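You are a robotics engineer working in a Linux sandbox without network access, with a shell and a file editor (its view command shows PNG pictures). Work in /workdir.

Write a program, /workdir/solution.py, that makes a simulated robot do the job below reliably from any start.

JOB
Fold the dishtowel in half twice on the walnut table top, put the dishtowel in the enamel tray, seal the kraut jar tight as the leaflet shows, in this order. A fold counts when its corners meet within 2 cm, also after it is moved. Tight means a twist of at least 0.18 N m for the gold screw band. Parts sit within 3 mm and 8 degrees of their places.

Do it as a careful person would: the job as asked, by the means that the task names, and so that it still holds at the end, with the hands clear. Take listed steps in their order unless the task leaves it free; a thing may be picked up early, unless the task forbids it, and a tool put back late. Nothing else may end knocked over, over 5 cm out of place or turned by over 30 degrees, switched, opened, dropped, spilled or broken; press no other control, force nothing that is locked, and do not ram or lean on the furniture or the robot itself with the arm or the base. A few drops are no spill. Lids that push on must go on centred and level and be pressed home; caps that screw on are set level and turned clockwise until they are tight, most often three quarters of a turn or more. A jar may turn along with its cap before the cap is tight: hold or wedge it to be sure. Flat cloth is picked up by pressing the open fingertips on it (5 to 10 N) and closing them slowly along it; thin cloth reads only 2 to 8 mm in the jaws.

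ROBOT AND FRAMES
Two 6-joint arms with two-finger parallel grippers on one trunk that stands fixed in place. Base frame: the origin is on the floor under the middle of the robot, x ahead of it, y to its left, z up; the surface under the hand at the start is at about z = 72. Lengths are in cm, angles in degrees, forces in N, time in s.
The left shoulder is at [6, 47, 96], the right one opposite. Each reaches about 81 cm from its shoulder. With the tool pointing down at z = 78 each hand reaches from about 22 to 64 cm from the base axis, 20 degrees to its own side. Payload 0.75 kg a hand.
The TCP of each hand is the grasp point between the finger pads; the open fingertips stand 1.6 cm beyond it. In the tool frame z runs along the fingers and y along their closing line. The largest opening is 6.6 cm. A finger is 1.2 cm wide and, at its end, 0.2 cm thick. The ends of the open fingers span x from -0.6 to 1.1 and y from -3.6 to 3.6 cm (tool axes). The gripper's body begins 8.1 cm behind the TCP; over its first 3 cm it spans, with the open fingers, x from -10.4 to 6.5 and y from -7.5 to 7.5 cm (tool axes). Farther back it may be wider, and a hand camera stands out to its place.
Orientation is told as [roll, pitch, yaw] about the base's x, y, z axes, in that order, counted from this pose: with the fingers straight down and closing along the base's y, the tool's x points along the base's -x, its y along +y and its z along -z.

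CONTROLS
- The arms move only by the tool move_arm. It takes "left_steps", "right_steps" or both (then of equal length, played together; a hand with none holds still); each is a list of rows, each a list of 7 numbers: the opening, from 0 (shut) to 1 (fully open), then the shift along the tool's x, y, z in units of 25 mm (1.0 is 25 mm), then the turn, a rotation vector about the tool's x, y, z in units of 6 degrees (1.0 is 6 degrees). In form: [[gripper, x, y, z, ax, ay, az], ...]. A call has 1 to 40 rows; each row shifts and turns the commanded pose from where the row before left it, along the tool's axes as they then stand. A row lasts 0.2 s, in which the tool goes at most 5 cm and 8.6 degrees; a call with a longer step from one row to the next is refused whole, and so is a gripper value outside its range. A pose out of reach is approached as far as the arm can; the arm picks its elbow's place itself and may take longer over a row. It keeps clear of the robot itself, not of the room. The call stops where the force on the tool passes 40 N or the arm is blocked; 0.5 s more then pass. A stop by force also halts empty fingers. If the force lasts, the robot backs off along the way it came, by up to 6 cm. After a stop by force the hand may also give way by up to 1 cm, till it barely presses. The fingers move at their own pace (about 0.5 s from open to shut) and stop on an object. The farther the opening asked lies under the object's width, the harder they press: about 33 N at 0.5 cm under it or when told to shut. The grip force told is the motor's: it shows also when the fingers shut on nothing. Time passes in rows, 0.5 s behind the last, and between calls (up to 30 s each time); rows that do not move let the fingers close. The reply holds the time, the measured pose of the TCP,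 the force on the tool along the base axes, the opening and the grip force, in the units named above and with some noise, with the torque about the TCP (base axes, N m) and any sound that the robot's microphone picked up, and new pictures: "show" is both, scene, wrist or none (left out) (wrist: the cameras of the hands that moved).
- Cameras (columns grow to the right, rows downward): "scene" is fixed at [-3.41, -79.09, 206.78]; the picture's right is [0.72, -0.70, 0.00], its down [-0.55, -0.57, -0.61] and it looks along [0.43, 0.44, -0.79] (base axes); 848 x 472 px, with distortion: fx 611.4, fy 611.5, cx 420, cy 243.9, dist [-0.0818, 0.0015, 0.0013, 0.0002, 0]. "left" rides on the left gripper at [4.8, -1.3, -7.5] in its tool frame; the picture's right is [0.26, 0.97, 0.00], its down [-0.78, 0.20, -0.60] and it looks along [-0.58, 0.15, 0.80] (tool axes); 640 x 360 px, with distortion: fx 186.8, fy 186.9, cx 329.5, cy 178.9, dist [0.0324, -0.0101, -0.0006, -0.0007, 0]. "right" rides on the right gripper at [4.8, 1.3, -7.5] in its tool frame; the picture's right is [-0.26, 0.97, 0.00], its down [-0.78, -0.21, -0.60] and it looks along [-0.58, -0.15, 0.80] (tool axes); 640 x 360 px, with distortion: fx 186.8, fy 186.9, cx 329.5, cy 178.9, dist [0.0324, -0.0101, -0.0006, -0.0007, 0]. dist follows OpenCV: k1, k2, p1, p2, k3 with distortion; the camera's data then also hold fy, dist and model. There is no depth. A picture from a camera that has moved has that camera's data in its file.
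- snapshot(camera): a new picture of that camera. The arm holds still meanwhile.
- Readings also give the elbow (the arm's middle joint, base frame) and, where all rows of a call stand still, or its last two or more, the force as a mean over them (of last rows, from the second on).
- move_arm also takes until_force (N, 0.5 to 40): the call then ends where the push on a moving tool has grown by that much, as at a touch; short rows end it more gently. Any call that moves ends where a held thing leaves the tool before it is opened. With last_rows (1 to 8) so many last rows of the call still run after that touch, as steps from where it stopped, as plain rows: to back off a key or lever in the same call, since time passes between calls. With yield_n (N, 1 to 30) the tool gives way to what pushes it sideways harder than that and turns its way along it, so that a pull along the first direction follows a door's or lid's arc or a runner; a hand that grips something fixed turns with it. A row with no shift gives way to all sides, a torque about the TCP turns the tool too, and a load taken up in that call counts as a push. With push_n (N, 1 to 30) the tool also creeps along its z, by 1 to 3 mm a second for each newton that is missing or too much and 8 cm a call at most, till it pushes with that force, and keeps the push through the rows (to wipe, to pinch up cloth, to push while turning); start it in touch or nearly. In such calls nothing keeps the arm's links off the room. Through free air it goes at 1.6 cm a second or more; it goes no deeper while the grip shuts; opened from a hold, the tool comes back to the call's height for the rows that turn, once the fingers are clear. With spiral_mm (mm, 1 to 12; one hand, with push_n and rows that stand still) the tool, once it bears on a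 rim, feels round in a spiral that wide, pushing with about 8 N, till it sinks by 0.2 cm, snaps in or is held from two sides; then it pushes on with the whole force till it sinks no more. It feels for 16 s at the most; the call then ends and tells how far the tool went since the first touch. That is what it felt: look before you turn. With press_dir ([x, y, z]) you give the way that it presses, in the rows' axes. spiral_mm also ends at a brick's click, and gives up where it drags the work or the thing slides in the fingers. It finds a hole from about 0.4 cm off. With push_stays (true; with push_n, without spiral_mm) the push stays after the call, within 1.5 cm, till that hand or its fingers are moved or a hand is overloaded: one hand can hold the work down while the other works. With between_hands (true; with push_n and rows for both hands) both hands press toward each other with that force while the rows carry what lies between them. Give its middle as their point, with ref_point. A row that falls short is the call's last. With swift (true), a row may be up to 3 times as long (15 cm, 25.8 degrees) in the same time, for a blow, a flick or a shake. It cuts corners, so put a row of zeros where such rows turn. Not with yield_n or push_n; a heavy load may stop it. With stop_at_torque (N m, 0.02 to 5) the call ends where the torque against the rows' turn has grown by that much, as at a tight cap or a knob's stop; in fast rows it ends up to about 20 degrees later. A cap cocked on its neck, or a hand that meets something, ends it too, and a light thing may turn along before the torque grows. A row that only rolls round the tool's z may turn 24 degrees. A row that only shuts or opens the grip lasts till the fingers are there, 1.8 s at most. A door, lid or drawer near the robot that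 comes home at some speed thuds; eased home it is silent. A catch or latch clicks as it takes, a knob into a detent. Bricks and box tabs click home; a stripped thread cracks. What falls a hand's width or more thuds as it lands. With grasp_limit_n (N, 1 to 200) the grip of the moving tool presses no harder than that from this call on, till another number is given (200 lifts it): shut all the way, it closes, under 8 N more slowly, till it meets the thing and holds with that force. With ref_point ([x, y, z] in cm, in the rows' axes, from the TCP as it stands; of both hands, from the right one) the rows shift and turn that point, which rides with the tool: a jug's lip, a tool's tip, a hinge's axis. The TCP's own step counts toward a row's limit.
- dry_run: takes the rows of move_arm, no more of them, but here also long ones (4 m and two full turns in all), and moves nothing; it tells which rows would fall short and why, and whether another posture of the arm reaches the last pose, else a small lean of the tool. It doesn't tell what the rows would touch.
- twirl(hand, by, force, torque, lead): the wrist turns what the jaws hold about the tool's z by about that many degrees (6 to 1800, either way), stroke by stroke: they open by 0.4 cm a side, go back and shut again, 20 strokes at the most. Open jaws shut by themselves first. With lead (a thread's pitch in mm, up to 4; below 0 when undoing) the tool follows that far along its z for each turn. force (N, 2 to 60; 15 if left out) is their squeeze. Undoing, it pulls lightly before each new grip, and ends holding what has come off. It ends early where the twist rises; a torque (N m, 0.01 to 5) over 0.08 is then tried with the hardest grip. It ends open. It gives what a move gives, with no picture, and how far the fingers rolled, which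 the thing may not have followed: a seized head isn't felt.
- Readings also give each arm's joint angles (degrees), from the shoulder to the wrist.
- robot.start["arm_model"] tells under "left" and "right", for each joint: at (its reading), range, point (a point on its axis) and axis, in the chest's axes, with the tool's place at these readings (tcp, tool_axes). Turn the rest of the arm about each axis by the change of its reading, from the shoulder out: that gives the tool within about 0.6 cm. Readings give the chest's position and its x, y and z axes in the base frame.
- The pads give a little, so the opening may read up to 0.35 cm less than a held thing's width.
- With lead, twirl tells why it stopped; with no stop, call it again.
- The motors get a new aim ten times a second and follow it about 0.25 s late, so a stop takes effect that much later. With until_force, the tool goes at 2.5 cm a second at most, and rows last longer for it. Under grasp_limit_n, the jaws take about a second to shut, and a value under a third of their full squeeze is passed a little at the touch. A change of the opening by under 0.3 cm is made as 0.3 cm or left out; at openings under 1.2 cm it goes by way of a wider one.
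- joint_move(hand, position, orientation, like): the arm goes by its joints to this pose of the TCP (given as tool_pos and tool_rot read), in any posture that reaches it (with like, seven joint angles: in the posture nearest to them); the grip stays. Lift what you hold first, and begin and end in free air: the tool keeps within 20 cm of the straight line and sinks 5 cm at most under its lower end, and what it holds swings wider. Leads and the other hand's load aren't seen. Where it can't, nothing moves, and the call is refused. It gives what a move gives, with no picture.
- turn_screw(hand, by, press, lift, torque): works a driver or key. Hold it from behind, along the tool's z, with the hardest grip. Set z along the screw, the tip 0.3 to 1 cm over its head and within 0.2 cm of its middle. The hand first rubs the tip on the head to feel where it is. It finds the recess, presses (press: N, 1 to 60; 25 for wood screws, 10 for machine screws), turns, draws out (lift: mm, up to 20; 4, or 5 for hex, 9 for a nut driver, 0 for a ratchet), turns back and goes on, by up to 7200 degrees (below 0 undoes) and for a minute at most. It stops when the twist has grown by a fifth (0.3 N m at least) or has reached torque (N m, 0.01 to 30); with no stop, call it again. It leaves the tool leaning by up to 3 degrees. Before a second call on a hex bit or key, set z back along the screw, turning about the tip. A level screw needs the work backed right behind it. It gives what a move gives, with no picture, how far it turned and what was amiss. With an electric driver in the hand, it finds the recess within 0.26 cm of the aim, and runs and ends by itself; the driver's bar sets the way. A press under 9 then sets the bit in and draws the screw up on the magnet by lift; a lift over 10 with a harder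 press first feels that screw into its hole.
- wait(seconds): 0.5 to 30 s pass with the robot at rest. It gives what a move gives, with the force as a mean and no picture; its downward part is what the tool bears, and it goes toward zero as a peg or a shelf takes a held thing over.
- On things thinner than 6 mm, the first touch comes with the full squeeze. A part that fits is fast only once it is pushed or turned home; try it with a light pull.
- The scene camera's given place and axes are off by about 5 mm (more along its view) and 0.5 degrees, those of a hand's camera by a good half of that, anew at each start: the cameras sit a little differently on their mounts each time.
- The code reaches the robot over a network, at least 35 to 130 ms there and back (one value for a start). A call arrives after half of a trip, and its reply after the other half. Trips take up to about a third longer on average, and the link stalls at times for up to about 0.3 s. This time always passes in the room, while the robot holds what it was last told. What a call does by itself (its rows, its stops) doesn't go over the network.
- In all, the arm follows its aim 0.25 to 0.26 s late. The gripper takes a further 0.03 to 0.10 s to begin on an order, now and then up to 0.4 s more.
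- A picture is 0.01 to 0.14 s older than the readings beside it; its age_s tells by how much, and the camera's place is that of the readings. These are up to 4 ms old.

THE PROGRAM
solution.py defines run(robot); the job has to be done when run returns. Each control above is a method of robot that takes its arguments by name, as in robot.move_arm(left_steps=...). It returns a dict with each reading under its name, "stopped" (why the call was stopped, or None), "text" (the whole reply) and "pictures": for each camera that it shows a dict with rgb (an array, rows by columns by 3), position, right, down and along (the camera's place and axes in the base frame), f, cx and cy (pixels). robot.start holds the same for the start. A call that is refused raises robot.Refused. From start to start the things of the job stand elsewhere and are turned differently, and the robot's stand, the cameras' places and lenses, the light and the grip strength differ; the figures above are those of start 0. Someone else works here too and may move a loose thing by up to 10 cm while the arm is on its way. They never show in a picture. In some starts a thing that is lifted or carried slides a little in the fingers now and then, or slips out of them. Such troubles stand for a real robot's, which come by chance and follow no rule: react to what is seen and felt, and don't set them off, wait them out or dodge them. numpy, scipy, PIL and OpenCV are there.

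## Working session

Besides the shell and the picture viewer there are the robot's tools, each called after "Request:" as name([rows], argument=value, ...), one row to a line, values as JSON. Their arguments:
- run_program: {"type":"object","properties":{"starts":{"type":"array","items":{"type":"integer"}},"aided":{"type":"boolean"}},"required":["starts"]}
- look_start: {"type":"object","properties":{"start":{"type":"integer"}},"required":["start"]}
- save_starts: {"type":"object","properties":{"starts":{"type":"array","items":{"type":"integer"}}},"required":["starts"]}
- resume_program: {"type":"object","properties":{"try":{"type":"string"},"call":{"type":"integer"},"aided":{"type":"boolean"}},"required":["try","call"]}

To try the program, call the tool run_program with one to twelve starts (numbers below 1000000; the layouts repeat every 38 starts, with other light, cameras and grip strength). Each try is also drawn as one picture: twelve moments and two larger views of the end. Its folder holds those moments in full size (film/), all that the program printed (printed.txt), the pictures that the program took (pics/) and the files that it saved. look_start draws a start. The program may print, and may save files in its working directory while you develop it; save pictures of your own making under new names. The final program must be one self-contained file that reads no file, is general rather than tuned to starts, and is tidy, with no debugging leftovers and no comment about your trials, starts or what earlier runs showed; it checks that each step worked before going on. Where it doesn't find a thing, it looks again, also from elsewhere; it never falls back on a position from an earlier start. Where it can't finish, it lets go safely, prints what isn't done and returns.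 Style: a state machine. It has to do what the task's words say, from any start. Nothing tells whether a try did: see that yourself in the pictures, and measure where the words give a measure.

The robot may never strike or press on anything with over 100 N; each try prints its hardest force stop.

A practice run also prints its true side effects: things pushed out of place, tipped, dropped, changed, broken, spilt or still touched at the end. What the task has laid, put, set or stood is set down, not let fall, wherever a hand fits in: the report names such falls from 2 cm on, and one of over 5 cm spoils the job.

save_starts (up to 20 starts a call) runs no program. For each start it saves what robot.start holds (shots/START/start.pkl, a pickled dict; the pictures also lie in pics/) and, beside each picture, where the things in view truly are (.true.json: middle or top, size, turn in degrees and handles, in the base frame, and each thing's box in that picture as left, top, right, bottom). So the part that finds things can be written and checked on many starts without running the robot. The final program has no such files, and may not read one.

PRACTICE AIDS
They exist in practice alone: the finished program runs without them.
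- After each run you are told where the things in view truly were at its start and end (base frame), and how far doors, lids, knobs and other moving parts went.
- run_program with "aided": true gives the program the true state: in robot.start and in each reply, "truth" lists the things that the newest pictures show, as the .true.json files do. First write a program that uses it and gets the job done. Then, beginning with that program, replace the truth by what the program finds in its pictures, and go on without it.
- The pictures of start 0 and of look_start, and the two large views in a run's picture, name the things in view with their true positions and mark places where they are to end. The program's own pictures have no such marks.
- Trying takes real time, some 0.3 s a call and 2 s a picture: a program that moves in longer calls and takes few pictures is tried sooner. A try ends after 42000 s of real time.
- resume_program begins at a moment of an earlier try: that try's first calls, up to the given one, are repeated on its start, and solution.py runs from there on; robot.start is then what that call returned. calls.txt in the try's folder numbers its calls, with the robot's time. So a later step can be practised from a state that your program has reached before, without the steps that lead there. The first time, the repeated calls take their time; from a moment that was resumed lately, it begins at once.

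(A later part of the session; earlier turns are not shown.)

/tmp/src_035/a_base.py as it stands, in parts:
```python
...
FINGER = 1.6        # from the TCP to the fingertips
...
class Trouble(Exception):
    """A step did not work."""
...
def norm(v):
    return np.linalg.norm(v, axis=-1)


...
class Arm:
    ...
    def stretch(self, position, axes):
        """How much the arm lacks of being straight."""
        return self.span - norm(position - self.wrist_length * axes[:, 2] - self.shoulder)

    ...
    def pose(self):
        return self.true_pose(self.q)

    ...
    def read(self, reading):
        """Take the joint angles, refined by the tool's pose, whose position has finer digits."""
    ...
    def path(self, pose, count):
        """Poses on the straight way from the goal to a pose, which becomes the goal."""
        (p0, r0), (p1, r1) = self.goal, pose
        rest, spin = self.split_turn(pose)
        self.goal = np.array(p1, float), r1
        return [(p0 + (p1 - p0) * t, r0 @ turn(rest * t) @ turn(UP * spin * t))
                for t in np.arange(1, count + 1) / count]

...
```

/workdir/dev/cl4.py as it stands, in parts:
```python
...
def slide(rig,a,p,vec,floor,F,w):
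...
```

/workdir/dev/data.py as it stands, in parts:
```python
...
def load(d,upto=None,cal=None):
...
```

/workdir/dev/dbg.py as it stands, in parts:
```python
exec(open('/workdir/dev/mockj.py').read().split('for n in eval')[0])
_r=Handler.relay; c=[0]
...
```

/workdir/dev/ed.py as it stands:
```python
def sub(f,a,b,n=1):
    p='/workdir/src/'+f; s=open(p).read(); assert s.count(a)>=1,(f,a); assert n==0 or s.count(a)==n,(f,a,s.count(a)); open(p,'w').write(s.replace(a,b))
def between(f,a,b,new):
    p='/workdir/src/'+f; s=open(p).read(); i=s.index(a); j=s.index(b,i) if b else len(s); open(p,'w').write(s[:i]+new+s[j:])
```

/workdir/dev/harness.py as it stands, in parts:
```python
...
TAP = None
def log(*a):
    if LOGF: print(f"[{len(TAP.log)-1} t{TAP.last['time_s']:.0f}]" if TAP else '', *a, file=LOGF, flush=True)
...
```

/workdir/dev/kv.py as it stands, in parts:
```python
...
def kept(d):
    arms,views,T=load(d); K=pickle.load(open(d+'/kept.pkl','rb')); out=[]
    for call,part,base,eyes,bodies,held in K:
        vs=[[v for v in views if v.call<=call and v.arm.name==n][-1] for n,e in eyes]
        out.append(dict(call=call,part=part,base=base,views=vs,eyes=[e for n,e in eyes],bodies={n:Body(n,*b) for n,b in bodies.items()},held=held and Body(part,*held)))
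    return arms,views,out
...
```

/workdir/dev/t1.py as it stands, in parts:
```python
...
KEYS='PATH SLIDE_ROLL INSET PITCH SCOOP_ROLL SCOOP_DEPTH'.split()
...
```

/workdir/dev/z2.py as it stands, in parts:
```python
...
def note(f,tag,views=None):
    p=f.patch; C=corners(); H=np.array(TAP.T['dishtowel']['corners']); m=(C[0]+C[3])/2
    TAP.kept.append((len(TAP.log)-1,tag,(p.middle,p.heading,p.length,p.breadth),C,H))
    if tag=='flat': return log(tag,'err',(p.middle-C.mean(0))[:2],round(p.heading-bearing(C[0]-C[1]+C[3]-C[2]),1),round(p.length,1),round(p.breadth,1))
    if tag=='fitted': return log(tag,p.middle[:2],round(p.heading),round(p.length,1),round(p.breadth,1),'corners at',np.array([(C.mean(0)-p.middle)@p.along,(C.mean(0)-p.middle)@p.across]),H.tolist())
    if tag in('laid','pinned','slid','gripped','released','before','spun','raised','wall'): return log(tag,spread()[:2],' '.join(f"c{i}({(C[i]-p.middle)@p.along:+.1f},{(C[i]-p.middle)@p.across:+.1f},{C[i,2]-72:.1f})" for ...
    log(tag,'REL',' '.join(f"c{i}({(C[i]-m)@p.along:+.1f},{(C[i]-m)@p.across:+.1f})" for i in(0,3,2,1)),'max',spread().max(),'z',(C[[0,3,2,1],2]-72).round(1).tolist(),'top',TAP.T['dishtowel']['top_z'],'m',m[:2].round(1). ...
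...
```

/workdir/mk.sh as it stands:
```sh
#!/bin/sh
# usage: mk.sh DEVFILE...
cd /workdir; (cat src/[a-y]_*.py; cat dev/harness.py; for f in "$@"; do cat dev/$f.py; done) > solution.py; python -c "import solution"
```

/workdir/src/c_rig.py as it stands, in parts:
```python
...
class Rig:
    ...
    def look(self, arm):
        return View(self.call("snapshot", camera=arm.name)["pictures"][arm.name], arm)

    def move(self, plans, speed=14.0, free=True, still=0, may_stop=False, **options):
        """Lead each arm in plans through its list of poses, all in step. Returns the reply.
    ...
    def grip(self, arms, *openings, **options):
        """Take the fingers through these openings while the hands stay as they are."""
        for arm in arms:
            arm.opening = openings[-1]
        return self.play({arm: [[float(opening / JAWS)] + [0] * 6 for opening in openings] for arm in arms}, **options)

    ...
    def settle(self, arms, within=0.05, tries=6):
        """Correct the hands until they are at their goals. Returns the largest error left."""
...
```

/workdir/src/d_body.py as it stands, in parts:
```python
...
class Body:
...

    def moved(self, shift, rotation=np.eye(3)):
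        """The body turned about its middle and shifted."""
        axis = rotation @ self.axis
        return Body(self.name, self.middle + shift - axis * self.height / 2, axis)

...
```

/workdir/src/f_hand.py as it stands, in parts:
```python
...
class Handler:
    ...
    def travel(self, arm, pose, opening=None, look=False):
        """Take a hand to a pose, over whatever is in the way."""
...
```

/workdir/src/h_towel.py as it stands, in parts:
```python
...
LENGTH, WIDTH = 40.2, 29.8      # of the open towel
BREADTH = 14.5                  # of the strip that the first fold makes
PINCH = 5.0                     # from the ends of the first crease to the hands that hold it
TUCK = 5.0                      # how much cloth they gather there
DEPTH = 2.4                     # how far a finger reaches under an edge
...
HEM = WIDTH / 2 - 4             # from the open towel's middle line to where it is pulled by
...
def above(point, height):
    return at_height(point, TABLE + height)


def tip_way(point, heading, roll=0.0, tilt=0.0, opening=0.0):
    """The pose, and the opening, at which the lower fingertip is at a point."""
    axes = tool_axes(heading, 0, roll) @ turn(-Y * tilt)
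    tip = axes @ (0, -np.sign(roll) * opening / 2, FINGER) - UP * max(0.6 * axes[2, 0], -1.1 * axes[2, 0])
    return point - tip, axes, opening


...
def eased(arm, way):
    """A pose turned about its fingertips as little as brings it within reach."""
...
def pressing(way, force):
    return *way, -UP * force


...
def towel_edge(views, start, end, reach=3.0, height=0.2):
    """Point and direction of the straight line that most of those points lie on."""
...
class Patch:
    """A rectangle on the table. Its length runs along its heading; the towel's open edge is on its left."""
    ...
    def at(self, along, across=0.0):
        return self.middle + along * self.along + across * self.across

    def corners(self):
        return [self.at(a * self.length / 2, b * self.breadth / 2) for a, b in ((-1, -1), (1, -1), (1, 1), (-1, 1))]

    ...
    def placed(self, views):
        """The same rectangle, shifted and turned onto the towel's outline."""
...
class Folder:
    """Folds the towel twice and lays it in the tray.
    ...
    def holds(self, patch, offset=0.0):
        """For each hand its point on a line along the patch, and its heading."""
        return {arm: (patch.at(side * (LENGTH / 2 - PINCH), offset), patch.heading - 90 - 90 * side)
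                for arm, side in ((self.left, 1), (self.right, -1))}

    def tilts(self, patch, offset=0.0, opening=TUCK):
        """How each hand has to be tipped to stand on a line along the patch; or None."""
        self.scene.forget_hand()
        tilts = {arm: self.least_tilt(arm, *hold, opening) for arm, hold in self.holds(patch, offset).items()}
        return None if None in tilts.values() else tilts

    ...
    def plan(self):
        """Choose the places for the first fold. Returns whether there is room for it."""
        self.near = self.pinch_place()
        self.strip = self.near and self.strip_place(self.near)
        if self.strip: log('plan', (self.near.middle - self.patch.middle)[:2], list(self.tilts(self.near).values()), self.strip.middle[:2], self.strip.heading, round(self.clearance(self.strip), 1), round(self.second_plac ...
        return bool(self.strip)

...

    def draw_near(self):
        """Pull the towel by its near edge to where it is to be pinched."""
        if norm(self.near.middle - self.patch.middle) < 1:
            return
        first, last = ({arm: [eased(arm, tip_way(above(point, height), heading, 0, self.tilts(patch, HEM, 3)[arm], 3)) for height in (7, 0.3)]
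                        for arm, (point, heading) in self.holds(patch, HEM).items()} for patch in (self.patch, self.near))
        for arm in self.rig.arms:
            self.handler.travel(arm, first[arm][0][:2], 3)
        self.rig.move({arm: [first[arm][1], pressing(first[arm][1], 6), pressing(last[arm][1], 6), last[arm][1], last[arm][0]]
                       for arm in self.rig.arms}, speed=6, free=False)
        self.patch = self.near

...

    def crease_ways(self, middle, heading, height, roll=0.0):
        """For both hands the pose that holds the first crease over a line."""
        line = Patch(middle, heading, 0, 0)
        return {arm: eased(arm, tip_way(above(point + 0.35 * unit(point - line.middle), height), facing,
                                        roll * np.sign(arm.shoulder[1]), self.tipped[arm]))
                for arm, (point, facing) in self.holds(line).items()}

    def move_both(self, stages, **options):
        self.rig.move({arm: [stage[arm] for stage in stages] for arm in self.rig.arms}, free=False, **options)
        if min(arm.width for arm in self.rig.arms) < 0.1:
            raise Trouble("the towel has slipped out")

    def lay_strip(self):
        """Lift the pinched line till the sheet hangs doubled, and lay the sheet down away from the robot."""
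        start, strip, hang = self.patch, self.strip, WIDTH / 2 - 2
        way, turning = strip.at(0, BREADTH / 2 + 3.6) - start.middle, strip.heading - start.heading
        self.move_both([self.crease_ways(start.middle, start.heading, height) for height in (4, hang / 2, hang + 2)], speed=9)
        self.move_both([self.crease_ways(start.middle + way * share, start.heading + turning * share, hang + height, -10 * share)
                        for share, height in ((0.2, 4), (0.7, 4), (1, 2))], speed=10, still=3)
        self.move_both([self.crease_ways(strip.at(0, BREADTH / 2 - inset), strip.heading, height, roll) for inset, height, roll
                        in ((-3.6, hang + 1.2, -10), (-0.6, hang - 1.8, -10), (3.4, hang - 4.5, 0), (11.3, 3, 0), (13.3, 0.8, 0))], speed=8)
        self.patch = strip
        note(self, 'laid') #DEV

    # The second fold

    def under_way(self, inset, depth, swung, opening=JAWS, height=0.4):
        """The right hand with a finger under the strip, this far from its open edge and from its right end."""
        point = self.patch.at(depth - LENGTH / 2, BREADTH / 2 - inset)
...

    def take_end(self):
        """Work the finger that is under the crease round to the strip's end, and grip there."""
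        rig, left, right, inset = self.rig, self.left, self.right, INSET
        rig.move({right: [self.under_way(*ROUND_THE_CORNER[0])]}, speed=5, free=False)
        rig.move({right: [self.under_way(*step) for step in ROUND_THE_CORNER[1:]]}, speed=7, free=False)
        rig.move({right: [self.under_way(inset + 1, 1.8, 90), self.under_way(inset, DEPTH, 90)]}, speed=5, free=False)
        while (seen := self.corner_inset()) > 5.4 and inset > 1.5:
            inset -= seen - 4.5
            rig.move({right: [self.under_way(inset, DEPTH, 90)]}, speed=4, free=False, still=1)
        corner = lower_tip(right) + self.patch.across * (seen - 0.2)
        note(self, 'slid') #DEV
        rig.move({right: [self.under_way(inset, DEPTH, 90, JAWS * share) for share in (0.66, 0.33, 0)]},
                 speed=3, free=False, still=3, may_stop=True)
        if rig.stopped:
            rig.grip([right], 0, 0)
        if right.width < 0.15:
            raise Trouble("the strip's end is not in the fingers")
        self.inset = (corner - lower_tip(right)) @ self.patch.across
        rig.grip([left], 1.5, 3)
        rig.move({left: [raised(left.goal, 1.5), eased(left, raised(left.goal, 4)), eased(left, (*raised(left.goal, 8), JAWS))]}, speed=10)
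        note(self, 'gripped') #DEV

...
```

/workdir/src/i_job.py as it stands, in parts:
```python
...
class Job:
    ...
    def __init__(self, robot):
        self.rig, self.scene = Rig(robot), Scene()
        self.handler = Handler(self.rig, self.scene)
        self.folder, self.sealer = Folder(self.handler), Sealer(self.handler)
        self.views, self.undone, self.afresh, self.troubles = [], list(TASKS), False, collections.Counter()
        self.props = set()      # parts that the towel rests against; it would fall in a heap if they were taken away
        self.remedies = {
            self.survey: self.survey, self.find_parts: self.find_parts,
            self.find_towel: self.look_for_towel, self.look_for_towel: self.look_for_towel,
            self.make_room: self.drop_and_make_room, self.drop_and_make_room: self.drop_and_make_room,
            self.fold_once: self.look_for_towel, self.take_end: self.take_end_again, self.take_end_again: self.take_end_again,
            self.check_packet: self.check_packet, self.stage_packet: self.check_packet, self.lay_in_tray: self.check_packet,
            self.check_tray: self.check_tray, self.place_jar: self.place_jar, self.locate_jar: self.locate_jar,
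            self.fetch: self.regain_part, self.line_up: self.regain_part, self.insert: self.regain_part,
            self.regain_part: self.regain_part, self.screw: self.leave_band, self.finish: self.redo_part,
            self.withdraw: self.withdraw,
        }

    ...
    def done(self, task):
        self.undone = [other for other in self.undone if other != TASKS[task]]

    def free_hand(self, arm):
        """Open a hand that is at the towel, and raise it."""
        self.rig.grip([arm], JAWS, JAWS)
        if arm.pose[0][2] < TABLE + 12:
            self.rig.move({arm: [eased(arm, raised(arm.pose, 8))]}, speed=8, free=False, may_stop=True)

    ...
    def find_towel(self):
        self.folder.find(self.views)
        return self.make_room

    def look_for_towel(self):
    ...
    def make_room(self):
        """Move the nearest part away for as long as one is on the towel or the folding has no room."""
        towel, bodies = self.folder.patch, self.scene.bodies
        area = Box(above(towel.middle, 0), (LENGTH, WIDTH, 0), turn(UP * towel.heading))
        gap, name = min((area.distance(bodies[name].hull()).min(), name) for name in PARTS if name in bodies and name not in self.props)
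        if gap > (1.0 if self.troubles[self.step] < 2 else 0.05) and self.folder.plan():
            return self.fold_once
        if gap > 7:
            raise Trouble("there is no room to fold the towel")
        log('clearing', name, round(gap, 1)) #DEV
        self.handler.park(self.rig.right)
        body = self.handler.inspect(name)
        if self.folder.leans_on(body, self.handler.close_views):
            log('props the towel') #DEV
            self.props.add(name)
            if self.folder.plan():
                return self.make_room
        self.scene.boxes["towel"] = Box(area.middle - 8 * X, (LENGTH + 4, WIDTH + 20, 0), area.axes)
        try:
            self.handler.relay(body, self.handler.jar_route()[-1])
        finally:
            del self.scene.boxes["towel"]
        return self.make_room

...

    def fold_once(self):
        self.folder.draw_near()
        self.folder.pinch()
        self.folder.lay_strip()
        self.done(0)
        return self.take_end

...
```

```bash
cd /workdir; cat > dev/pc.py <<'E'
import glob,pickle,sys,os,numpy as np
np.set_printoptions(precision=1,suppress=True,linewidth=190)
def C(r): return np.array([t for t in r['truth'] if t['name']=='dishtowel'][0]['own_corners'])
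for run in sys.argv[1:]:
  for d in sorted(glob.glob('/workdir/runs/%s_start*'%run),key=lambda d:int(d.split('start')[1].split('_')[0])):
    if not os.path.exists(d+'/kept.pkl'): continue
    K=pickle.load(open(d+'/kept.pkl','rb')); la=[k for k in K if k[1]=='laid']
    if not la: continue
    la=la[0]; L=pickle.load(open(d+'/log.pkl','rb')); o=[]
    for i in range(la[0]-2,la[0]+1):
        c=C(L[i][2]); o+=[c[0]-c[3],c[1]-c[2]]
    c=C(L[la[0]-1][2]); r=L[la[0]-1][2]
    print(run,d.split('start')[1].ljust(3),*o,'z',c[:,2]-72,'w',r['left_gripper_width'],r['right_gripper_width'])
E
python3 dev/pc.py 035 041
```

```text
035 0   [0.  1.9 0.1] [-1.2  1.4 -0.2] [-0.7  2.   0.4] [-1.3  1.   0.2] [-0.1  1.9  0. ] [-0.1  0.8  0.1] z [2.  2.3 2.1 1.6] w 0.21 0.2
035 1   [0.8 2.1 0.2] [-0.6  1.3 -0.2] [-0.4  2.4  0.5] [-1.3  1.1  0.2] [-0.3  1.5  0. ] [-0.1  0.7  0.1] z [2.3 2.2 2.  1.8] w 0.2 0.2
035 2   [-1.3  1.8 -0.2] [-0.7  1.6 -0.2] [-0.3  1.6  0. ] [-2.   1.1  0.2] [-0.7  1.6  0. ] [-0.5  0.8  0.1] z [2.1 2.1 1.9 2.1] w 0.18 0.21
035 3   [0.6 1.9 0.1] [-0.9  1.5 -0.2] [-0.8  2.3  0.5] [-1.1  1.1  0.1] [-0.3  1.7  0. ] [-0.2  0.8  0.1] z [2.  2.1 2.  1.5] w 0.19 0.22
035 4   [0.7 1.9 0.3] [-0.1  1.2  0. ] [-0.5  2.3  0.6] [-1.4  0.9  0.3] [0.1 2.2 0. ] [0.  0.5 0.2] z [2.  2.  1.7 1.4] w 0.21 0.21
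035 5   [0.2 2.3 0.4] [-0.7  1.1 -0.1] [-0.4  2.3  0.6] [-1.7  0.9  0.3] [0.2 2.3 0. ] [-0.8  1.1  0.1] z [2.2 2.1 1.8 1.6] w 0.2 0.2
035 7   [0.8 1.8 0.2] [-0.5  1.2  0.1] [0.1 2.  0.2] [-1.7  1.1  0.2] [-0.5  1.4  0.1] [-0.1  0.9  0.2] z [1.6 1.8 1.6 1.4] w 0.2 0.2
035 8   [0.5 1.6 0.1] [-0.5  1.2 -0.1] [-0.6  1.8  0.2] [-1.   0.9  0.1] [-0.1  1.9  0. ] [-0.8  1.1  0.1] z [2.  1.7 1.6 1.8] w 0.24 0.2
035 11  [-0.3  1.9  0.2] [-1.3  1.4 -0.2] [-0.3  2.   0.3] [-1.5  1.1  0.2] [-0.3  1.8  0. ] [-0.5  0.7  0.1] z [2.  2.3 2.1 1.7] w 0.19 0.19
035 14  [-0.5  1.8  0.1] [-0.8  1.4 -0.2] [-0.5  1.8  0.2] [-1.6  1.2  0.3] [-0.3  1.7  0. ] [0.  0.7 0.2] z [1.9 2.5 2.2 1.7] w 0.18 0.22
035 44  [0.4 2.2 0.2] [-1.4  1.4 -0.2] [-0.4  2.3  0.5] [-1.6  1.   0.2] [-0.5  1.7  0. ] [-0.7  0.9  0. ] z [2.7 2.2 2.  2.2] w 0.21 0.19
041 0   [-0.2  1.7  0.2] [-1.3  1.4  0. ] [-0.9  1.9  0.2] [-1.1  1.   0.2] [-0.4  1.7  0. ] [-0.1  0.8  0.1] z [2.  2.1 1.9 1.8] w 0.24 0.24
041 1   [0.9 2.  0.2] [-1.4  1.  -0.1] [-0.3  2.1  0.4] [-0.9  0.9  0. ] [-0.2  1.4  0. ] [-0.2  0.8  0.1] z [2.1 1.9 1.9 1.7] w 0.23 0.23
041 2   [-0.5  2.1  0. ] [-0.5  1.1 -0.1] [-0.1  2.   0.2] [-0.8  1.   0.1] [-0.4  1.6  0. ] [-0.7  0.9  0.1] z [2.3 1.8 1.7 2.1] w 0.24 0.24
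041 3   [0.  2.  0.3] [-1.4  1.1 -0.2] [-0.7  2.1  0.5] [-0.9  0.8  0.1] [0.1 2.2 0. ] [-0.3  0.4  0.1] z [2.1 2.1 2.  1.6] w 0.24 0.24
041 4   [0.6 1.7 0.2] [-0.9  1.3 -0.1] [-0.4  2.2  0.4] [-1.6  0.9  0.3] [0.2 2.3 0. ] [-1.4  1.   0. ] z [1.8 2.2 1.9 1.4] w 0.21 0.21
041 5   [0.3 1.8 0.2] [-1.4  1.3 -0.1] [-0.5  2.3  0.4] [-1.5  1.1  0.3] [-0.2  1.7  0. ] [-0.5  1.1  0.1] z [1.8 2.3 2.  1.4] w 0.2 0.2
041 7   [0.9 2.1 0.2] [-1.1  1.3 -0.2] [-0.2  2.5  0.5] [-1.3  0.9  0.1] [-0.2  1.5  0. ] [-0.4  0.8  0.1] z [2.  1.9 1.8 1.5] w 0.2 0.2
041 8   [-6.2  7.7 -0.2] [-0.7  0.6  0. ] [-4.1  7.5  0.3] [-0.4  0.4  0.2] [-4.7  6.6  0. ] [-0.1  0.3  0.1] z [4.  2.1 1.9 3.7] w 0.26 0.2
041 11  [0.2 1.8 0.2] [-1.2  1.3 -0.1] [-0.4  1.8  0.2] [-1.4  1.2  0.1] [-0.2  1.8  0. ] [-0.6  0.9  0.1] z [2.  2.1 2.  1.8] w 0.24 0.19
041 14  [-1.   1.8  0.1] [-1.2  1.5 -0.1] [-1.   1.7  0.1] [-1.1  1.1  0.1] [-0.2  1.4  0. ] [-1.   1.3  0.1] z [1.9 2.  1.9 1.8] w 0.25 0.22
041 15  [0.1 1.8 0.2] [-0.6  0.9 -0.2] [-1.   2.5  0.5] [-1.   0.9  0. ] [-0.3  1.6  0. ] [-0.2  0.7  0.1] z [2.1 2.1 2.1 1.6] w 0.2 0.23
041 29  [0.1 2.  0.4] [-0.9  1.1 -0.1] [-0.9  2.1  0.5] [-1.1  0.8  0.1] [-0.5  1.5  0. ] [-0.6  0.6  0. ] z [1.9 2.2 2.1 1.4] w 0.24 0.22
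```

```bash
cd /workdir; python3 - <<'E'
exec(open('/workdir/dev/ed.py').read())
f='h_towel.py'
between(f,'    def draw_near(self):','    def crease_ways(','''    def slide(self, goal, offset):
        """Press both hands on a line along the towel, and slide them as the towel would go to another place."""
        ways = {arm: [] for arm in self.rig.arms}
        for patch in (self.patch, goal):
            if not (tilts := self.tilts(patch, offset, 3)):
                raise Trouble("there is no room for the hands on the towel")
            for arm, (point, heading) in self.holds(patch, offset).items():
                ways[arm] += [eased(arm, tip_way(above(point, height), heading, 0, tilts[arm], 3)) for height in (7, 0.3)]
        for arm in ways:
            self.handler.travel(arm, ways[arm][0][:2], 3)
        self.rig.move({arm: [first, pressing(first, 6), pressing(last, 6), last, over] for arm, (_, first, over, last) in ways.items()},
                      speed=6, free=False)

    def draw_near(self):
        """Pull the towel by its near hem to where it is to be pinched."""
        if norm(self.near.middle - self.patch.middle) > 1:
            self.slide(self.near, HEM)
            self.patch = self.near

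    def smooth(self):
        """Pull the towel's two halves apart, so that a ridge along its middle opens."""
        for side in (-1, 1):
            with contextlib.suppress(Trouble):
                self.slide(Patch(self.patch.at(0, 4.5 * side), self.patch.heading, LENGTH, WIDTH), 6.5 * side)
            note(self, 'raised') #DEV

    def pinch_way(self, arm, height, opening=TUCK):
        point, heading = self.holds(self.patch, 0.2)[arm]
        point = point + POP.get(arm.name, 0) * self.patch.across #DEV
        return eased(arm, tip_way(above(point, height), heading, 0, self.tipped[arm], opening))

    def hover(self):
        """Bring both hands over the towel's middle line, and look where it is exactly."""
        self.tipped = self.tilts(self.patch)
        views = [self.handler.travel(arm, self.pinch_way(arm, 14)[:2], TUCK, look=True) for arm in self.rig.arms]
        self.patch = self.patch.placed(views)
        self.tipped = self.tilts(self.patch) or self.tipped
        note(self, 'flat') #DEV

    def to_edge(self, views, side):
        """How far each hand is from an edge of the towel that is expected on a stretch."""
        point, along = towel_edge(views, *side)
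        return np.array([np.cross(along, arm.pose[0] + FINGER * arm.pose[1][:, 2] - point)[2] for arm in self.rig.arms])

    def pinch(self):
        """Pinch up the towel's middle line near both its ends, and check that both hems have come in alike."""
        rig, way, empty = self.rig, self.pinch_way, self.rig.arms
        rig.move({arm: [way(arm, 6), way(arm, 3)] for arm in empty}, still=1)
        rig.settle(empty, 0.2, 2)
        for force in (13, 18, 22):
            rig.move({arm: [way(arm, 0.2), pressing(way(arm, 0.2), force)] for arm in empty}, speed=5, free=False, still=1, may_stop=True)
            rig.grip(empty, *np.linspace(TUCK, 0, 5)[1:], 0, grasp_limit_n=200)
            if rig.stopped:
                rig.grip(empty, 0, 0)
            rig.move({arm: [way(arm, 0.2, 0), way(arm, 1.4, 0)] for arm in empty}, speed=6, free=False, still=1, may_stop=True)
            if not (empty := [arm for arm in rig.arms if arm.width < 0.1]):
                break
            rig.grip(empty, TUCK, TUCK)
        else:
            raise Trouble("the towel does not come up in the fingers")
        POP.clear(); moved(self) #DEV
        views, sides = [rig.look(arm) for arm in rig.arms], Patch(self.patch.middle, self.patch.heading, LENGTH, WIDTH - TUCK).sides()
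        far, near = (WIDTH / 2 - self.to_edge(views, side) for side in sides[::2])
        log('hems near', near, 'far', far) #DEV
        if np.any(near + far > 6.1) or np.any(np.abs(near - far) > 1.5):
            raise Trouble("the fingers have gathered the towel unevenly")

''')
between(f,'        start, strip, hang = self.patch','        self.move_both([self.crease_ways(start.middle, start.heading, height)','''        start = Patch((self.left.goal[0] + self.right.goal[0]) / 2, self.patch.heading, 0, 0)
        strip, hang = self.strip, WIDTH / 2 - 2
        way, turning = strip.at(0, BREADTH / 2 + 3.6) - start.middle, strip.heading - start.heading
''')
sub(f,"""        note(self, 'laid') #DEV
""","""        note(self, 'laid') #DEV
        breadths = self.to_edge([self.rig.look(arm) for arm in self.rig.arms], strip.sides()[2])
        log('breadths', breadths) #DEV
        if np.abs(breadths - 13).max() > 2.5:
            raise Trouble("the doubled towel does not lie straight")
""")
sub(f,"TUCK = 5.0 ","TUCK = 5.3 ")
f='i_job.py'
between(f,'    def fold_once(self):','    def take_end(self):','''    def reach_towel(self):
        self.folder.draw_near()
        self.folder.hover()
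        return self.pinch_towel

    def pinch_towel(self):
        self.folder.pinch()
        return self.fold_once

    def smooth_towel(self):
        for arm in self.rig.arms:
            self.free_hand(arm)
        self.folder.smooth()
        self.look_for_towel()
        return self.find_towel()

    def fold_once(self):
        self.folder.lay_strip()
        self.done(0)
        return self.take_end

    def fold_anew(self):
        return self.fold_once if min(arm.width for arm in self.rig.arms) > 0.1 else self.look_for_towel

''')
sub(f,"""and self.folder.plan():
            return self.fold_once""","""and self.folder.plan():
            return self.reach_towel""")
sub(f,"            self.fold_once: self.look_for_towel, self.take_end:","            self.reach_towel: self.look_for_towel, self.pinch_towel: self.smooth_towel, self.smooth_towel: self.smooth_towel,\n            self.fold_once: self.fold_anew, self.take_end:")
s=open('dev/z2.py').read()
if 'def moved' not in s:
    s="POP={}\ndef moved(f):\n    k=[k for k in TAP.kept if k[1]=='flat'][-1]; d=-(corners()-k[3])@f.patch.across; log('true near',d[[0,1]].round(1),'far',-d[[3,2]].round(1),[a.width for a in f.rig.arms])\n"+s
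open('dev/z2.py','w').write(s)
E
cat dev/ed.py; cat dev/mockj.py | head -80; grep -n "def travel" -A42 src/f_hand.py
```

```text
def sub(f,a,b,n=1):
    p='/workdir/src/'+f; s=open(p).read(); assert s.count(a)>=1,(f,a); assert n==0 or s.count(a)==n,(f,a,s.count(a)); open(p,'w').write(s.replace(a,b))
def between(f,a,b,new):
    p='/workdir/src/'+f; s=open(p).read(); i=s.index(a); j=s.index(b,i) if b else len(s); open(p,'w').write(s[:i]+new+s[j:])
import sys; argv=sys.argv[:]; sys.argv=sys.argv[:1]
from mock import *
real=Fake.move_arm
def move_arm(s,show=None,**k):
    L=s.arms[0]; cloth=not s.hold and 'left_steps' in k and k['left_steps'][-1][0]<.002
    if cloth:
        b=S.TAP.rig.left; tip=b.goal[0]+b.goal[1][:,2]; cloth=min(x.distance(tip) for x in s.bodies.values())>1 or S.TAP.job.sealer.centring
    if cloth: k['left_steps']=[[.045]+r[1:] for r in k['left_steps']]
    r=real(s,show,**k)
    if s.bodies["band"].foot[2]>80 and not s.hold: s.bodies["band"]=Body("band",at_height(s.bodies["band"].foot,82.6))
    if 'stop_at_torque' in k and S.TAP.job.sealer.turned>480: r['stopped']='torque'
    if 'left_steps' in k and len(S.TAP.job.sealer.stack)==8 and S.TAP.rig.left.push[2]<-9: r['heard']='snap'
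    return r
Fake.move_arm=move_arm; Sealer.centring=False
S.note=lambda f,tag,v=None:S.log(tag); S.true_left=lambda f,c,h:c
S.towel_edge=lambda v,a,b,*k:(level(a),unit(level(b-a)))
Patch.fitted=Patch.placed=lambda s,*a:s; Folder.corner_inset=lambda s:4.8
def find(f,v): C=S.corners(); f.patch=Patch(C.mean(0),bearing(C[0]-C[1]+C[3]-C[2]),LENGTH,WIDTH)
Folder.leans_on=lambda s,b,v:S.START in PROP; PROP=eval(os.environ.get("PROP","[31]")); Folder.find=find; S.print=lambda *a,**k:print(*a,**k) if k else None
S.MODES={argv[2]:range(99)} if len(argv)>2 and argv[2] in('cloth','seal') else {}; S.PLAN=S.PLAN if os.environ.get("PLAN") else {}
def cached(job):
    sc=S.cached_calibration(job.rig)[0]; job.scene.boxes=sc.boxes; F.scene=job.scene; job.scene.near_edge=F.T[NAMES['table']]['top'][0]-34.5; return job.find_parts
Job.survey=cached
for n in eval(argv[1]):
    F=setup(n%38); S.START=n; S.LOGF=open(f'/tmp/mock{n}.txt','w'); S.TAP=S.Tap(F); t=time.time()
    try: S.experiment(S.TAP); o='ok' if len(S.TAP.job.undone)<=(S.MODE=='cloth') else 'UNDONE'
    except Exception as e: S.log(traceback.format_exc()); o=repr(e)
    S.LOGF.close(); L=open(f'/tmp/mock{n}.txt').read(); g=lambda k:[l.split(k,1)[1].strip()[:60] for l in L.split('\n') if '] '+k in l]
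    print(n,o,'t%.0f calls %d pics %d cpu %.0f'%(F.t,len(S.TAP.log),F.pics,time.time()-t),'jar',F.bodies['jar'].foot[:2].round(),'bad',len(F.bad),F.bad[0] if F.bad else '','picks',L.count('at grasp'),*g('clearing'),'|',*g('plan'),'|',*g('tray'),set(g('TROUBLE')) or '',flush=True)
59:    def travel(self, arm, pose, opening=None, look=False):
60-        """Take a hand to a pose, over whatever is in the way."""
61-        self.plan_for(arm)
62-        start, opening = arm.goal, arm.opening if opening is None else opening
63-        load = self.load_of(arm)
64-        count = int(max(norm(pose[0] - start[0]) / 2.7, arm.turn_to(pose) / 6.4)) + 1
65-        way, arm.goal = [start] + arm.path(pose, count), start
66-        if not all(arm.reaches(*step) for step in way[1:-1] if arm.stretch(*step) > 3):
67-            way[1:-1] = map(arm.true_pose, np.linspace(arm.joints_for(*start, arm.q), arm.joints_for(*pose), count + 1)[1:-1])
68-            log('by joints') #DEV
69-        margins = [min(1.5, *(norm(p[:2] - end[:2]) / 2 + norm(turn_of(axes.T @ r)) / 12 - 0.3 for end, axes in (start, pose)))
70-                   for p, r in way]
71-        way = self.hopping(way, margins, [arm.width] if load else [arm.width, opening], load)
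72-        for position, axes in way[1:-1]:
73-            position -= unit(at_height(position - arm.shoulder, 0)) * max(0, 3 - arm.stretch(position, axes))
74-        way = way[int(way[0][0][2] == start[0][2]):] + [pose] * int(way[-1][0][2] > pose[0][2] + 0.01)
75-        plans = {arm: [(*step, opening) for step in way]}
76-        return self.rig.move_and_look(plans, speed=20)[0] if look else self.rig.move(plans, speed=20, still=1)
77-
78-    def park(self, arm):
79-        side = np.sign(arm.shoulder[1])
80-        self.travel(arm, (np.array([33, 30 * side, 95.0]), tool_axes(-45 * side, 10)), None if self.load_of(arm) else JAWS)
81-
82-    def viewpoint(self, arm, spot, distance, steep, heading):
83-        """A pose that sees a spot, as near as can be to this angle from the vertical and this heading."""
84-        self.plan_for(arm)
85-        sight = unit((1.8, 0, FINGER) - arm.mount[0])
86-        options = itertools.product(range(-180, 180, 15), range(-45, 46, 15), (0, 4, 8))
87-        for spin, lean, more in sorted(options, key=lambda o: abs(o[0]) / 4 + abs(o[1]) + 4 * o[2]):
88-            axes = tool_axes(heading + spin, steep + lean - angle(sight, UP))
89-            pose = spot - axes @ (arm.mount[0] + sight * (distance + more)), axes
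90-            if arm.stretch(*pose) > 4 and self.scene.room(pose, JAWS, load=self.load_of(arm)) > 1.5 and arm.reaches(*pose):
91-                return pose
92-        raise Trouble("there is no way to look at " + str(spot.round()))
93-
94-    def look_at(self, arm, *sight):
95-        return self.travel(arm, self.viewpoint(arm, *sight), None if self.load_of(arm) else JAWS, look=True)
96-
97-    def overview(self, spots=OVERVIEW):
98-        return [self.look_at(self.arm, np.array([x, y, TABLE]), 27, 5, 100 if x > 45 and y > 5 else 60 * (y > 5)) for x, y in spots]
99-
100-    def look_for(self, name, distance, span):
101-        """Search two views of the place where a body was. Returns whether it is within the span of there."""
```

```bash
cd /workdir; cat > dev/p2.py <<'E'
MODES={'cloth':range(1000)}; FRESH=[]; LOOK=[]; KEYS=['POP']
PLAN={0:[{'left':1.2}],2:[{'right':-1.2}],8:[{'left':-1.2}],10:[{'right':1.2}],15:[{'left':1.2,'right':-1.2}],20:[{'left':-1.2,'right':1.2}]}
E
python3 - <<'E'
s=open('/workdir/dev/mockj.py').read()
if 'FAIL' not in s:
    s=s.replace("Job.survey=cached","""Job.survey=cached
_pinch=Folder.pinch
def pinch(f):
    _pinch(f)
    if os.environ.get('FAIL') and not hasattr(f,'failed'): f.failed=1; raise S.Trouble('provoked')
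Folder.pinch=pinch
_slide=Folder.slide
def slide(f,*a):
    try: _slide(f,*a)
    except S.Trouble as e: S.log('TROUBLE slide',a[1],e); raise
Folder.slide=slide""")
open('/workdir/dev/mockj.py','w').write(s)
E
./mk.sh z2 p2; cd dev; (FAIL=1 OMP_NUM_THREADS=1 python3 mockj.py "range(0,19)" cloth > /tmp/m1.txt 2>&1 &  FAIL=1 OMP_NUM_THREADS=1 python3 mockj.py "range(19,38)" cloth > /tmp/m2.txt 2>&1; wait); cat /tmp/m1.txt /tmp/m2.txt | cut -c1-60,140-330 | sed 's/  */ /g'
```

```text
0 UNDONE t305 calls 146 pics 32 cpu 19 jar [68. 20.] bad 0 ] 90 3.3 8 [-2. 0.] [0, 0] [38.5 -5.78] 90 3.3 8 [-2. 0.] [0, 0] [38.5 -5.78] 90 3.3 8 [-2. 0.] [0, 0] [38.5 -5.78] 90 3.3 8 [-2. 0.] [0, 0] [38.5 -5.78] 90 3.3 8 | {'pinch_towel list
1 UNDONE t334 calls 160 pics 37 cpu 13 jar [65. 22.] bad 0 [37. -6.78] 90 1.8 8 [-2. 0.] [0, 0] [37. -6.78] 90 1.8 8 [-2. 0.] [0, 0] [37. -6.78] 90 1.8 8 [-2. 0.] [0, 0] [37. -6.78] 90 1.8 8 [-2. 0.] [0, 0] [37. -6.78] 90 1.8 8 | {'pinc
2 UNDONE t257 calls 128 pics 32 cpu 21 jar [62. 20.] bad 0 90 5.3 2 [0. 0.] [0, 0] [ 35.5 -10.05] 90 5.3 2 [0. 0.] [0, 0] [ 35.5 -10.05] 90 5.3 2 [0. 0.] [0, 0] [ 35.5 -10.05] 90 5.3 2 [0. 0.] [0, 0] [ 35.5 -10.05] 90 5.3 2 | {'pinch_towel list i
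3 UNDONE t302 calls 143 pics 32 cpu 17 jar [51. 30.] bad 0 0 3.7 35 [0. 0.] [0, 0] [35.5 4.23] 90 3.7 35 [0. 0.] [0, 0] [35.5 4.23] 90 3.7 35 [0. 0.] [0, 0] [35.5 4.23] 90 3.7 35 [0. 0.] [0, 0] [35.5 4.23] 90 3.7 35 | {'pinch_towel list index
4 UNDONE t254 calls 128 pics 32 cpu 17 jar [57. 26.] bad 0 0 3.8 17 [0. 0.] [0, 0] [34. -1.77] 90 3.8 17 [0. 0.] [0, 0] [34. -1.77] 90 3.8 17 [0. 0.] [0, 0] [34. -1.77] 90 3.8 17 [0. 0.] [0, 0] [34. -1.77] 90 3.8 17 | {'pinch_towel list index
5 UNDONE t301 calls 143 pics 32 cpu 18 jar [53. 33.] bad 0 3.5 14 [0. 0.] [0, 0] [34. -2.88] 90 3.5 14 [0. 0.] [0, 0] [34. -2.88] 90 3.5 14 [0. 0.] [0, 0] [34. -2.88] 90 3.5 14 [0. 0.] [0, 0] [34. -2.88] 90 3.5 14 | {'pinch_towel list index 
6 UNDONE t256 calls 128 pics 32 cpu 19 jar [60. 21.] bad 0 5.1 8 [0. 0.] [0, 0] [35.5 -5.62] 90 5.1 8 [0. 0.] [0, 0] [35.5 -5.62] 90 5.1 8 [0. 0.] [0, 0] [35.5 -5.62] 90 5.1 8 [0. 0.] [0, 0] [35.5 -5.62] 90 5.1 8 | {'pinch_towel list index out o
7 UNDONE t301 calls 143 pics 32 cpu 17 jar [49. 30.] bad 0 0 2.3 14 [0. 0.] [0, 0] [32.5 -2.48] 90 2.3 14 [0. 0.] [0, 0] [32.5 -2.48] 90 2.3 14 [0. 0.] [0, 0] [32.5 -2.48] 90 2.3 14 [0. 0.] [0, 0] [32.5 -2.48] 90 2.3 14 | {'pinch_towel list index
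8 UNDONE t361 calls 161 pics 32 cpu 19 jar [62. 20.] bad 0 1.67] 90 3.4 2 [-6. 0.] [0, 0] [ 35.5 -11.67] 90 3.4 2 [-6. 0.] [0, 0] [ 35.5 -11.67] 90 3.4 2 [-6. 0.] [0, 0] [ 35.5 -11.67] 90 3.4 2 [-6. 0.] [0, 0] [ 35.5 -11.67] 90 3.4 2 | {'pinc
9 UNDONE t279 calls 142 pics 37 cpu 28 jar [59. 26.] bad 0 -4.77] 90 3.8 8 [0. 0.] [0, 0] [34. -4.77] 90 3.8 8 [0. 0.] [0, 0] [34. -4.77] 90 3.8 8 [0. 0.] [0, 0] [34. -4.77] 90 3.8 8 [0. 0.] [0, 0] [34. -4.77] 90 3.8 8 | {'pinch_towel list in
10 UNDONE t310 calls 146 pics 32 cpu 19 jar [44. 17.] bad 0 11.78] 90 4.4 2 [-4. -2.] [0, 0] [ 35.5 -11.78] 90 4.4 2 [-4. -2.] [0, 0] [ 35.5 -11.78] 90 4.4 2 [-4. -2.] [0, 0] [ 35.5 -11.78] 90 4.4 2 [-4. -2.] [0, 0] [ 35.5 -11.78] 90 4.4 2 | {'pin
11 UNDONE t323 calls 159 pics 42 cpu 24 jar [50. 23.] bad 0 0, 0] [32.5 -4.78] 90 3.1 2 [0. 0.] [0, 0] [32.5 -4.78] 90 3.1 2 [0. 0.] [0, 0] [32.5 -4.78] 90 3.1 2 [0. 0.] [0, 0] [32.5 -4.78] 90 3.1 2 [0. 0.] [0, 0] [32.5 -4.78] 90 3.1 2 | {'pinch_
12 UNDONE t304 calls 143 pics 32 cpu 13 jar [49. 31.] bad 0 90 3.2 38 [0. 0.] [0, 0] [31. 5.22] 90 3.2 38 [0. 0.] [0, 0] [31. 5.22] 90 3.2 38 [0. 0.] [0, 0] [31. 5.22] 90 3.2 38 [0. 0.] [0, 0] [31. 5.22] 90 3.2 38 | {'pinch_towel list inde
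13 UNDONE t279 calls 142 pics 37 cpu 18 jar [50. 21.] bad 0 -5.78] 90 3.9 8 [0. 0.] [0, 0] [32.5 -5.78] 90 3.9 8 [0. 0.] [0, 0] [32.5 -5.78] 90 3.9 8 [0. 0.] [0, 0] [32.5 -5.78] 90 3.9 8 [0. 0.] [0, 0] [32.5 -5.78] 90 3.9 8 | {'pinch_towel list i
14 UNDONE t305 calls 143 pics 32 cpu 14 jar [50. 29.] bad 0 7 8 [0. 0.] [0, 0] [34. -5.2] 90 3.7 8 [0. 0.] [0, 0] [34. -5.2] 90 3.7 8 [0. 0.] [0, 0] [34. -5.2] 90 3.7 8 [0. 0.] [0, 0] [34. -5.2] 90 3.7 8 | {'pinch_towel list index out of range Tra
15 UNDONE t336 calls 160 pics 37 cpu 15 jar [58. 15.] bad 0 .5 -8.78] 90 3.3 11 [-6. 0.] [0, 0] [38.5 -8.78] 90 3.3 11 [-6. 0.] [0, 0] [38.5 -8.78] 90 3.3 11 [-6. 0.] [0, 0] [38.5 -8.78] 90 3.3 11 [-6. 0.] [0, 0] [38.5 -8.78] 90 3.3 11 | {'pi
16 UNDONE t256 calls 128 pics 32 cpu 18 jar [55. 28.] bad 0 .2 20 [0. 0.] [0, 0] [34. -1.1] 90 3.2 20 [0. 0.] [0, 0] [34. -1.1] 90 3.2 20 [0. 0.] [0, 0] [34. -1.1] 90 3.2 20 [0. 0.] [0, 0] [34. -1.1] 90 3.2 20 | {'pinch_towel list index out of ran
17 UNDONE t257 calls 128 pics 32 cpu 11 jar [57. 26.] bad 0 .3 20 [0. 0.] [0, 0] [32.5 -1.6] 90 2.3 20 [0. 0.] [0, 0] [32.5 -1.6] 90 2.3 20 [0. 0.] [0, 0] [32.5 -1.6] 90 2.3 20 [0. 0.] [0, 0] [32.5 -1.6] 90 2.3 20 | {'pinch_towel list index out of ran
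18 UNDONE t311 calls 146 pics 32 cpu 19 jar [60. 36.] bad 0 90 3.3 17 [-2. -2.] [0, 0] [38.5 -4.5] 90 3.3 17 [-2. -2.] [0, 0] [38.5 -4.5] 90 3.3 17 [-2. -2.] [0, 0] [38.5 -4.5] 90 3.3 17 [-2. -2.] [0, 0] [38.5 -4.5] 90 3.3 17 | {'pinch_towel list inde
19 UNDONE t254 calls 128 pics 32 cpu 15 jar [56. 26.] bad 0 90 0.7 29 [0. 0.] [0, 0] [32.5 3.23] 90 0.7 29 [0. 0.] [0, 0] [32.5 3.23] 90 0.7 29 [0. 0.] [0, 0] [32.5 3.23] 90 0.7 29 [0. 0.] [0, 0] [32.5 3.23] 90 0.7 29 | {'slide -6.5 there is n
20 UNDONE t258 calls 128 pics 32 cpu 15 jar [59. 31.] bad 0 90 2.8 41 [0. 0.] [0, 0] [34. 7.22] 90 2.8 41 [0. 0.] [0, 0] [34. 7.22] 90 2.8 41 [0. 0.] [0, 0] [34. 7.22] 90 2.8 41 [0. 0.] [0, 0] [34. 7.22] 90 2.8 41 | {'slide -6.5 there is n
21 UNDONE t280 calls 142 pics 37 cpu 14 jar [57. 20.] bad 0 .5 -0.35] 98 1.3 41 [0. 0.] [0, 0] [41.5 -0.35] 98 1.3 41 [0. 0.] [0, 0] [41.5 -0.35] 98 1.3 41 [0. 0.] [0, 0] [41.5 -0.35] 98 1.3 41 [0. 0.] [0, 0] [41.5 -0.35] 98 1.3 41 | {'pinch_towe
22 UNDONE t330 calls 160 pics 37 cpu 20 jar [65. 26.] bad 0 38.5 -2.78] 90 3.3 23 [-2. 0.] [0, 0] [38.5 -2.78] 90 3.3 23 [-2. 0.] [0, 0] [38.5 -2.78] 90 3.3 23 [-2. 0.] [0, 0] [38.5 -2.78] 90 3.3 23 [-2. 0.] [0, 0] [38.5 -2.78] 90 3.3 23 | {'
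23 UNDONE t301 calls 143 pics 32 cpu 16 jar [59. 28.] bad 0 90 3.0 23 [0. 0.] [0, 0] [35.5 -0.18] 90 3.0 23 [0. 0.] [0, 0] [35.5 -0.18] 90 3.0 23 [0. 0.] [0, 0] [35.5 -0.18] 90 3.0 23 [0. 0.] [0, 0] [35.5 -0.18] 90 3.0 23 | {'pinch_towel list inde
24 UNDONE t256 calls 128 pics 32 cpu 13 jar [57. 29.] bad 0 90 3.3 29 [0. 0.] [0, 0] [38.5 -0.77] 90 3.3 29 [0. 0.] [0, 0] [38.5 -0.77] 90 3.3 29 [0. 0.] [0, 0] [38.5 -0.77] 90 3.3 29 [0. 0.] [0, 0] [38.5 -0.77] 90 3.3 29 | {'slide -6.5 there is n
25 UNDONE t254 calls 128 pics 32 cpu 15 jar [57. 26.] bad 0 0 2.3 8 [0. 0.] [0, 0] [32.5 -3.68] 90 2.3 8 [0. 0.] [0, 0] [32.5 -3.68] 90 2.3 8 [0. 0.] [0, 0] [32.5 -3.68] 90 2.3 8 [0. 0.] [0, 0] [32.5 -3.68] 90 2.3 8 | {'slide -6.5 there is no room
26 UNDONE t289 calls 145 pics 37 cpu 21 jar [52. 22.] bad 0 34. -11.78] 90 3.0 5 [0. 0.] [3, 0] [ 34. -11.78] 90 3.0 5 [0. 0.] [3, 0] [ 34. -11.78] 90 3.0 5 [0. 0.] [3, 0] [ 34. -11.78] 90 3.0 5 [0. 0.] [3, 0] [ 34. -11.78] 90 3.0 5 | {'slid
27 UNDONE t267 calls 131 pics 32 cpu 28 jar [61. 22.] bad 0 8] 90 5.3 2 [0. 0.] [3, 0] [35.5 -9.78] 90 5.3 2 [0. 0.] [3, 0] [35.5 -9.78] 90 5.3 2 [0. 0.] [3, 0] [35.5 -9.78] 90 5.3 2 [0. 0.] [3, 0] [35.5 -9.78] 90 5.3 2 | {'slide -6.5 there is no 
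28 UNDONE t305 calls 146 pics 32 cpu 15 jar [65. 25.] bad 0 8] 90 3.3 5 [-2. 0.] [0, 0] [38.5 -6.78] 90 3.3 5 [-2. 0.] [0, 0] [38.5 -6.78] 90 3.3 5 [-2. 0.] [0, 0] [38.5 -6.78] 90 3.3 5 [-2. 0.] [0, 0] [38.5 -6.78] 90 3.3 5 | {'slide -6.5 ther
29 UNDONE t360 calls 171 pics 42 cpu 17 jar [57. 34.] bad 0 [0, 0] [31. 5.22] 90 2.9 32 [0. 0.] [0, 0] [31. 5.22] 90 2.9 32 [0. 0.] [0, 0] [31. 5.22] 90 2.9 32 [0. 0.] [0, 0] [31. 5.22] 90 2.9 32 [0. 0.] [0, 0] [31. 5.22] 90 2.9 32 | {'
30 UNDONE t254 calls 128 pics 32 cpu 9 jar [53. 25.] bad 0 0 0.7 29 [0. 0.] [0, 0] [32.5 3.23] 90 0.7 29 [0. 0.] [0, 0] [32.5 3.23] 90 0.7 29 [0. 0.] [0, 0] [32.5 3.23] 90 0.7 29 [0. 0.] [0, 0] [32.5 3.23] 90 0.7 29 | {'slide -6.5 there is no
31 UNDONE t316 calls 149 pics 34 cpu 11 jar [49. 20.] bad 0 1. -5.58] 90 2.6 8 [-4. 0.] [0, 0] [31. -5.18] 90 2.6 8 [-4. 0.] [0, 0] [31. -5.18] 90 2.6 8 [-4. 0.] [0, 0] [31. -5.18] 90 2.6 8 [-4. 0.] [0, 0] [31. -5.18] 90 2.6 8 [-4. 0.] 
32 UNDONE t292 calls 145 pics 37 cpu 14 jar [60. 20.] bad 0 34. -11.78] 90 3.2 5 [0. 0.] [3, 0] [ 34. -11.78] 90 3.2 5 [0. 0.] [3, 0] [ 34. -11.78] 90 3.2 5 [0. 0.] [3, 0] [ 34. -11.78] 90 3.2 5 [0. 0.] [3, 0] [ 34. -11.78] 90 3.2 5 | {'slid
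33 UNDONE t85 calls 44 pics 16 cpu 7 jar [55. 26.] bad 0 pi3] 90 3.8 5 | {'slide -6.5 there is no room for the hands on the towel', 'pinch_towel list index out of range Traceback (most recent c', 'make_room there is no way to move the band'}
34 UNDONE t310 calls 146 pics 32 cpu 14 jar [60. 23.] bad 0 10.78] 90 3.3 8 [-4. 2.] [0, 0] [ 38.5 -10.78] 90 3.3 8 [-4. 2.] [0, 0] [ 38.5 -10.78] 90 3.3 8 [-4. 2.] [0, 0] [ 38.5 -10.78] 90 3.3 8 [-4. 2.] [0, 0] [ 38.5 -10.78] 90 3.3 8 | {'sli
35 UNDONE t259 calls 128 pics 32 cpu 13 jar [54. 16.] bad 0 8 2.4 2 [0. 0.] [0, 0] [ 35.5 -10.4] 98 2.4 2 [0. 0.] [0, 0] [ 35.5 -10.4] 98 2.4 2 [0. 0.] [0, 0] [ 35.5 -10.4] 98 2.4 2 [0. 0.] [0, 0] [ 35.5 -10.4] 98 2.4 2 | {'slide -6.5 there is no room
36 UNDONE t254 calls 128 pics 32 cpu 24 jar [58. 26.] bad 0 .8 11 [0. 0.] [0, 0] [34. -3.7] 90 3.8 11 [0. 0.] [0, 0] [34. -3.7] 90 3.8 11 [0. 0.] [0, 0] [34. -3.7] 90 3.8 11 [0. 0.] [0, 0] [34. -3.7] 90 3.8 11 | {'slide -6.5 there is no room for t
37 UNDONE t334 calls 157 pics 37 cpu 15 jar [60. 36.] bad 0 4.22] 90 2.3 38 [0. 0.] [0, 0] [32.5 4.22] 90 2.3 38 [0. 0.] [0, 0] [32.5 4.22] 90 2.3 38 [0. 0.] [0, 0] [32.5 4.22] 90 2.3 38 [0. 0.] [0, 0] [32.5 4.22] 90 2.3 38 | {'pinch_towel 
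```

```bash
cd /workdir; sed -i 's/^S.note=lambda f,tag,v=None:S.log(tag);/S.moved=lambda f:None; S.note=lambda f,tag,v=None:S.log(tag);/' dev/mockj.py; grep -c "S.moved" dev/mockj.py; for n in $(seq 0 37); do echo -n "$n:$(grep -m2 -h 'TROUBLE slide' /tmp/mock$n.txt | awk '{printf "%s ",$5}') "; done; echo; grep -n "def smooth" -B18 -A8 src/h_towel.py
```

```text
1
0:-6.5 -6.5  1:-6.5 -6.5  2:-6.5 -6.5  3: 4:-6.5 -6.5  5: 6:-6.5 -6.5  7: 8: 9:-6.5 -6.5  10:-6.5 -6.5  11:-6.5 -6.5  12: 13:-6.5 -6.5  14: 15:-6.5 -6.5  16:-6.5 -6.5  17:-6.5 -6.5  18:-6.5 -6.5  19:-6.5 -6.5  20:-6.5 -6.5  21:6.5 6.5  22:-6.5 -6.5  23: 24:-6.5 -6.5  25:-6.5 -6.5  26:-6.5 -6.5  27:-6.5 -6.5  28:-6.5 -6.5  29: 30:-6.5 -6.5  31:-6.5 -6.5  32:-6.5 -6.5  33:-6.5  34:-6.5 -6.5  35:-6.5 -6.5  36:-6.5 -6.5  37: 
255-        """Press both hands on a line along the towel, and slide them as the towel would go to another place."""
256-        ways = {arm: [] for arm in self.rig.arms}
257-        for patch in (self.patch, goal):
258-            if not (tilts := self.tilts(patch, offset, 3)):
259-                raise Trouble("there is no room for the hands on the towel")
260-            for arm, (point, heading) in self.holds(patch, offset).items():
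261-                ways[arm] += [eased(arm, tip_way(above(point, height), heading, 0, tilts[arm], 3)) for height in (7, 0.3)]
262-        for arm in ways:
263-            self.handler.travel(arm, ways[arm][0][:2], 3)
264-        self.rig.move({arm: [first, pressing(first, 6), pressing(last, 6), last, over] for arm, (_, first, over, last) in ways.items()},
265-                      speed=6, free=False)
266-
267-    def draw_near(self):
268-        """Pull the towel by its near hem to where it is to be pinched."""
269-        if norm(self.near.middle - self.patch.middle) > 1:
270-            self.slide(self.near, HEM)
271-            self.patch = self.near
272-
273:    def smooth(self):
274-        """Pull the towel's two halves apart, so that a ridge along its middle opens."""
275-        for side in (-1, 1):
276-            with contextlib.suppress(Trouble):
277-                self.slide(Patch(self.patch.at(0, 4.5 * side), self.patch.heading, LENGTH, WIDTH), 6.5 * side)
278-            note(self, 'raised') #DEV
279-
280-    def pinch_way(self, arm, height, opening=TUCK):
281-        point, heading = self.holds(self.patch, 0.2)[arm]
```

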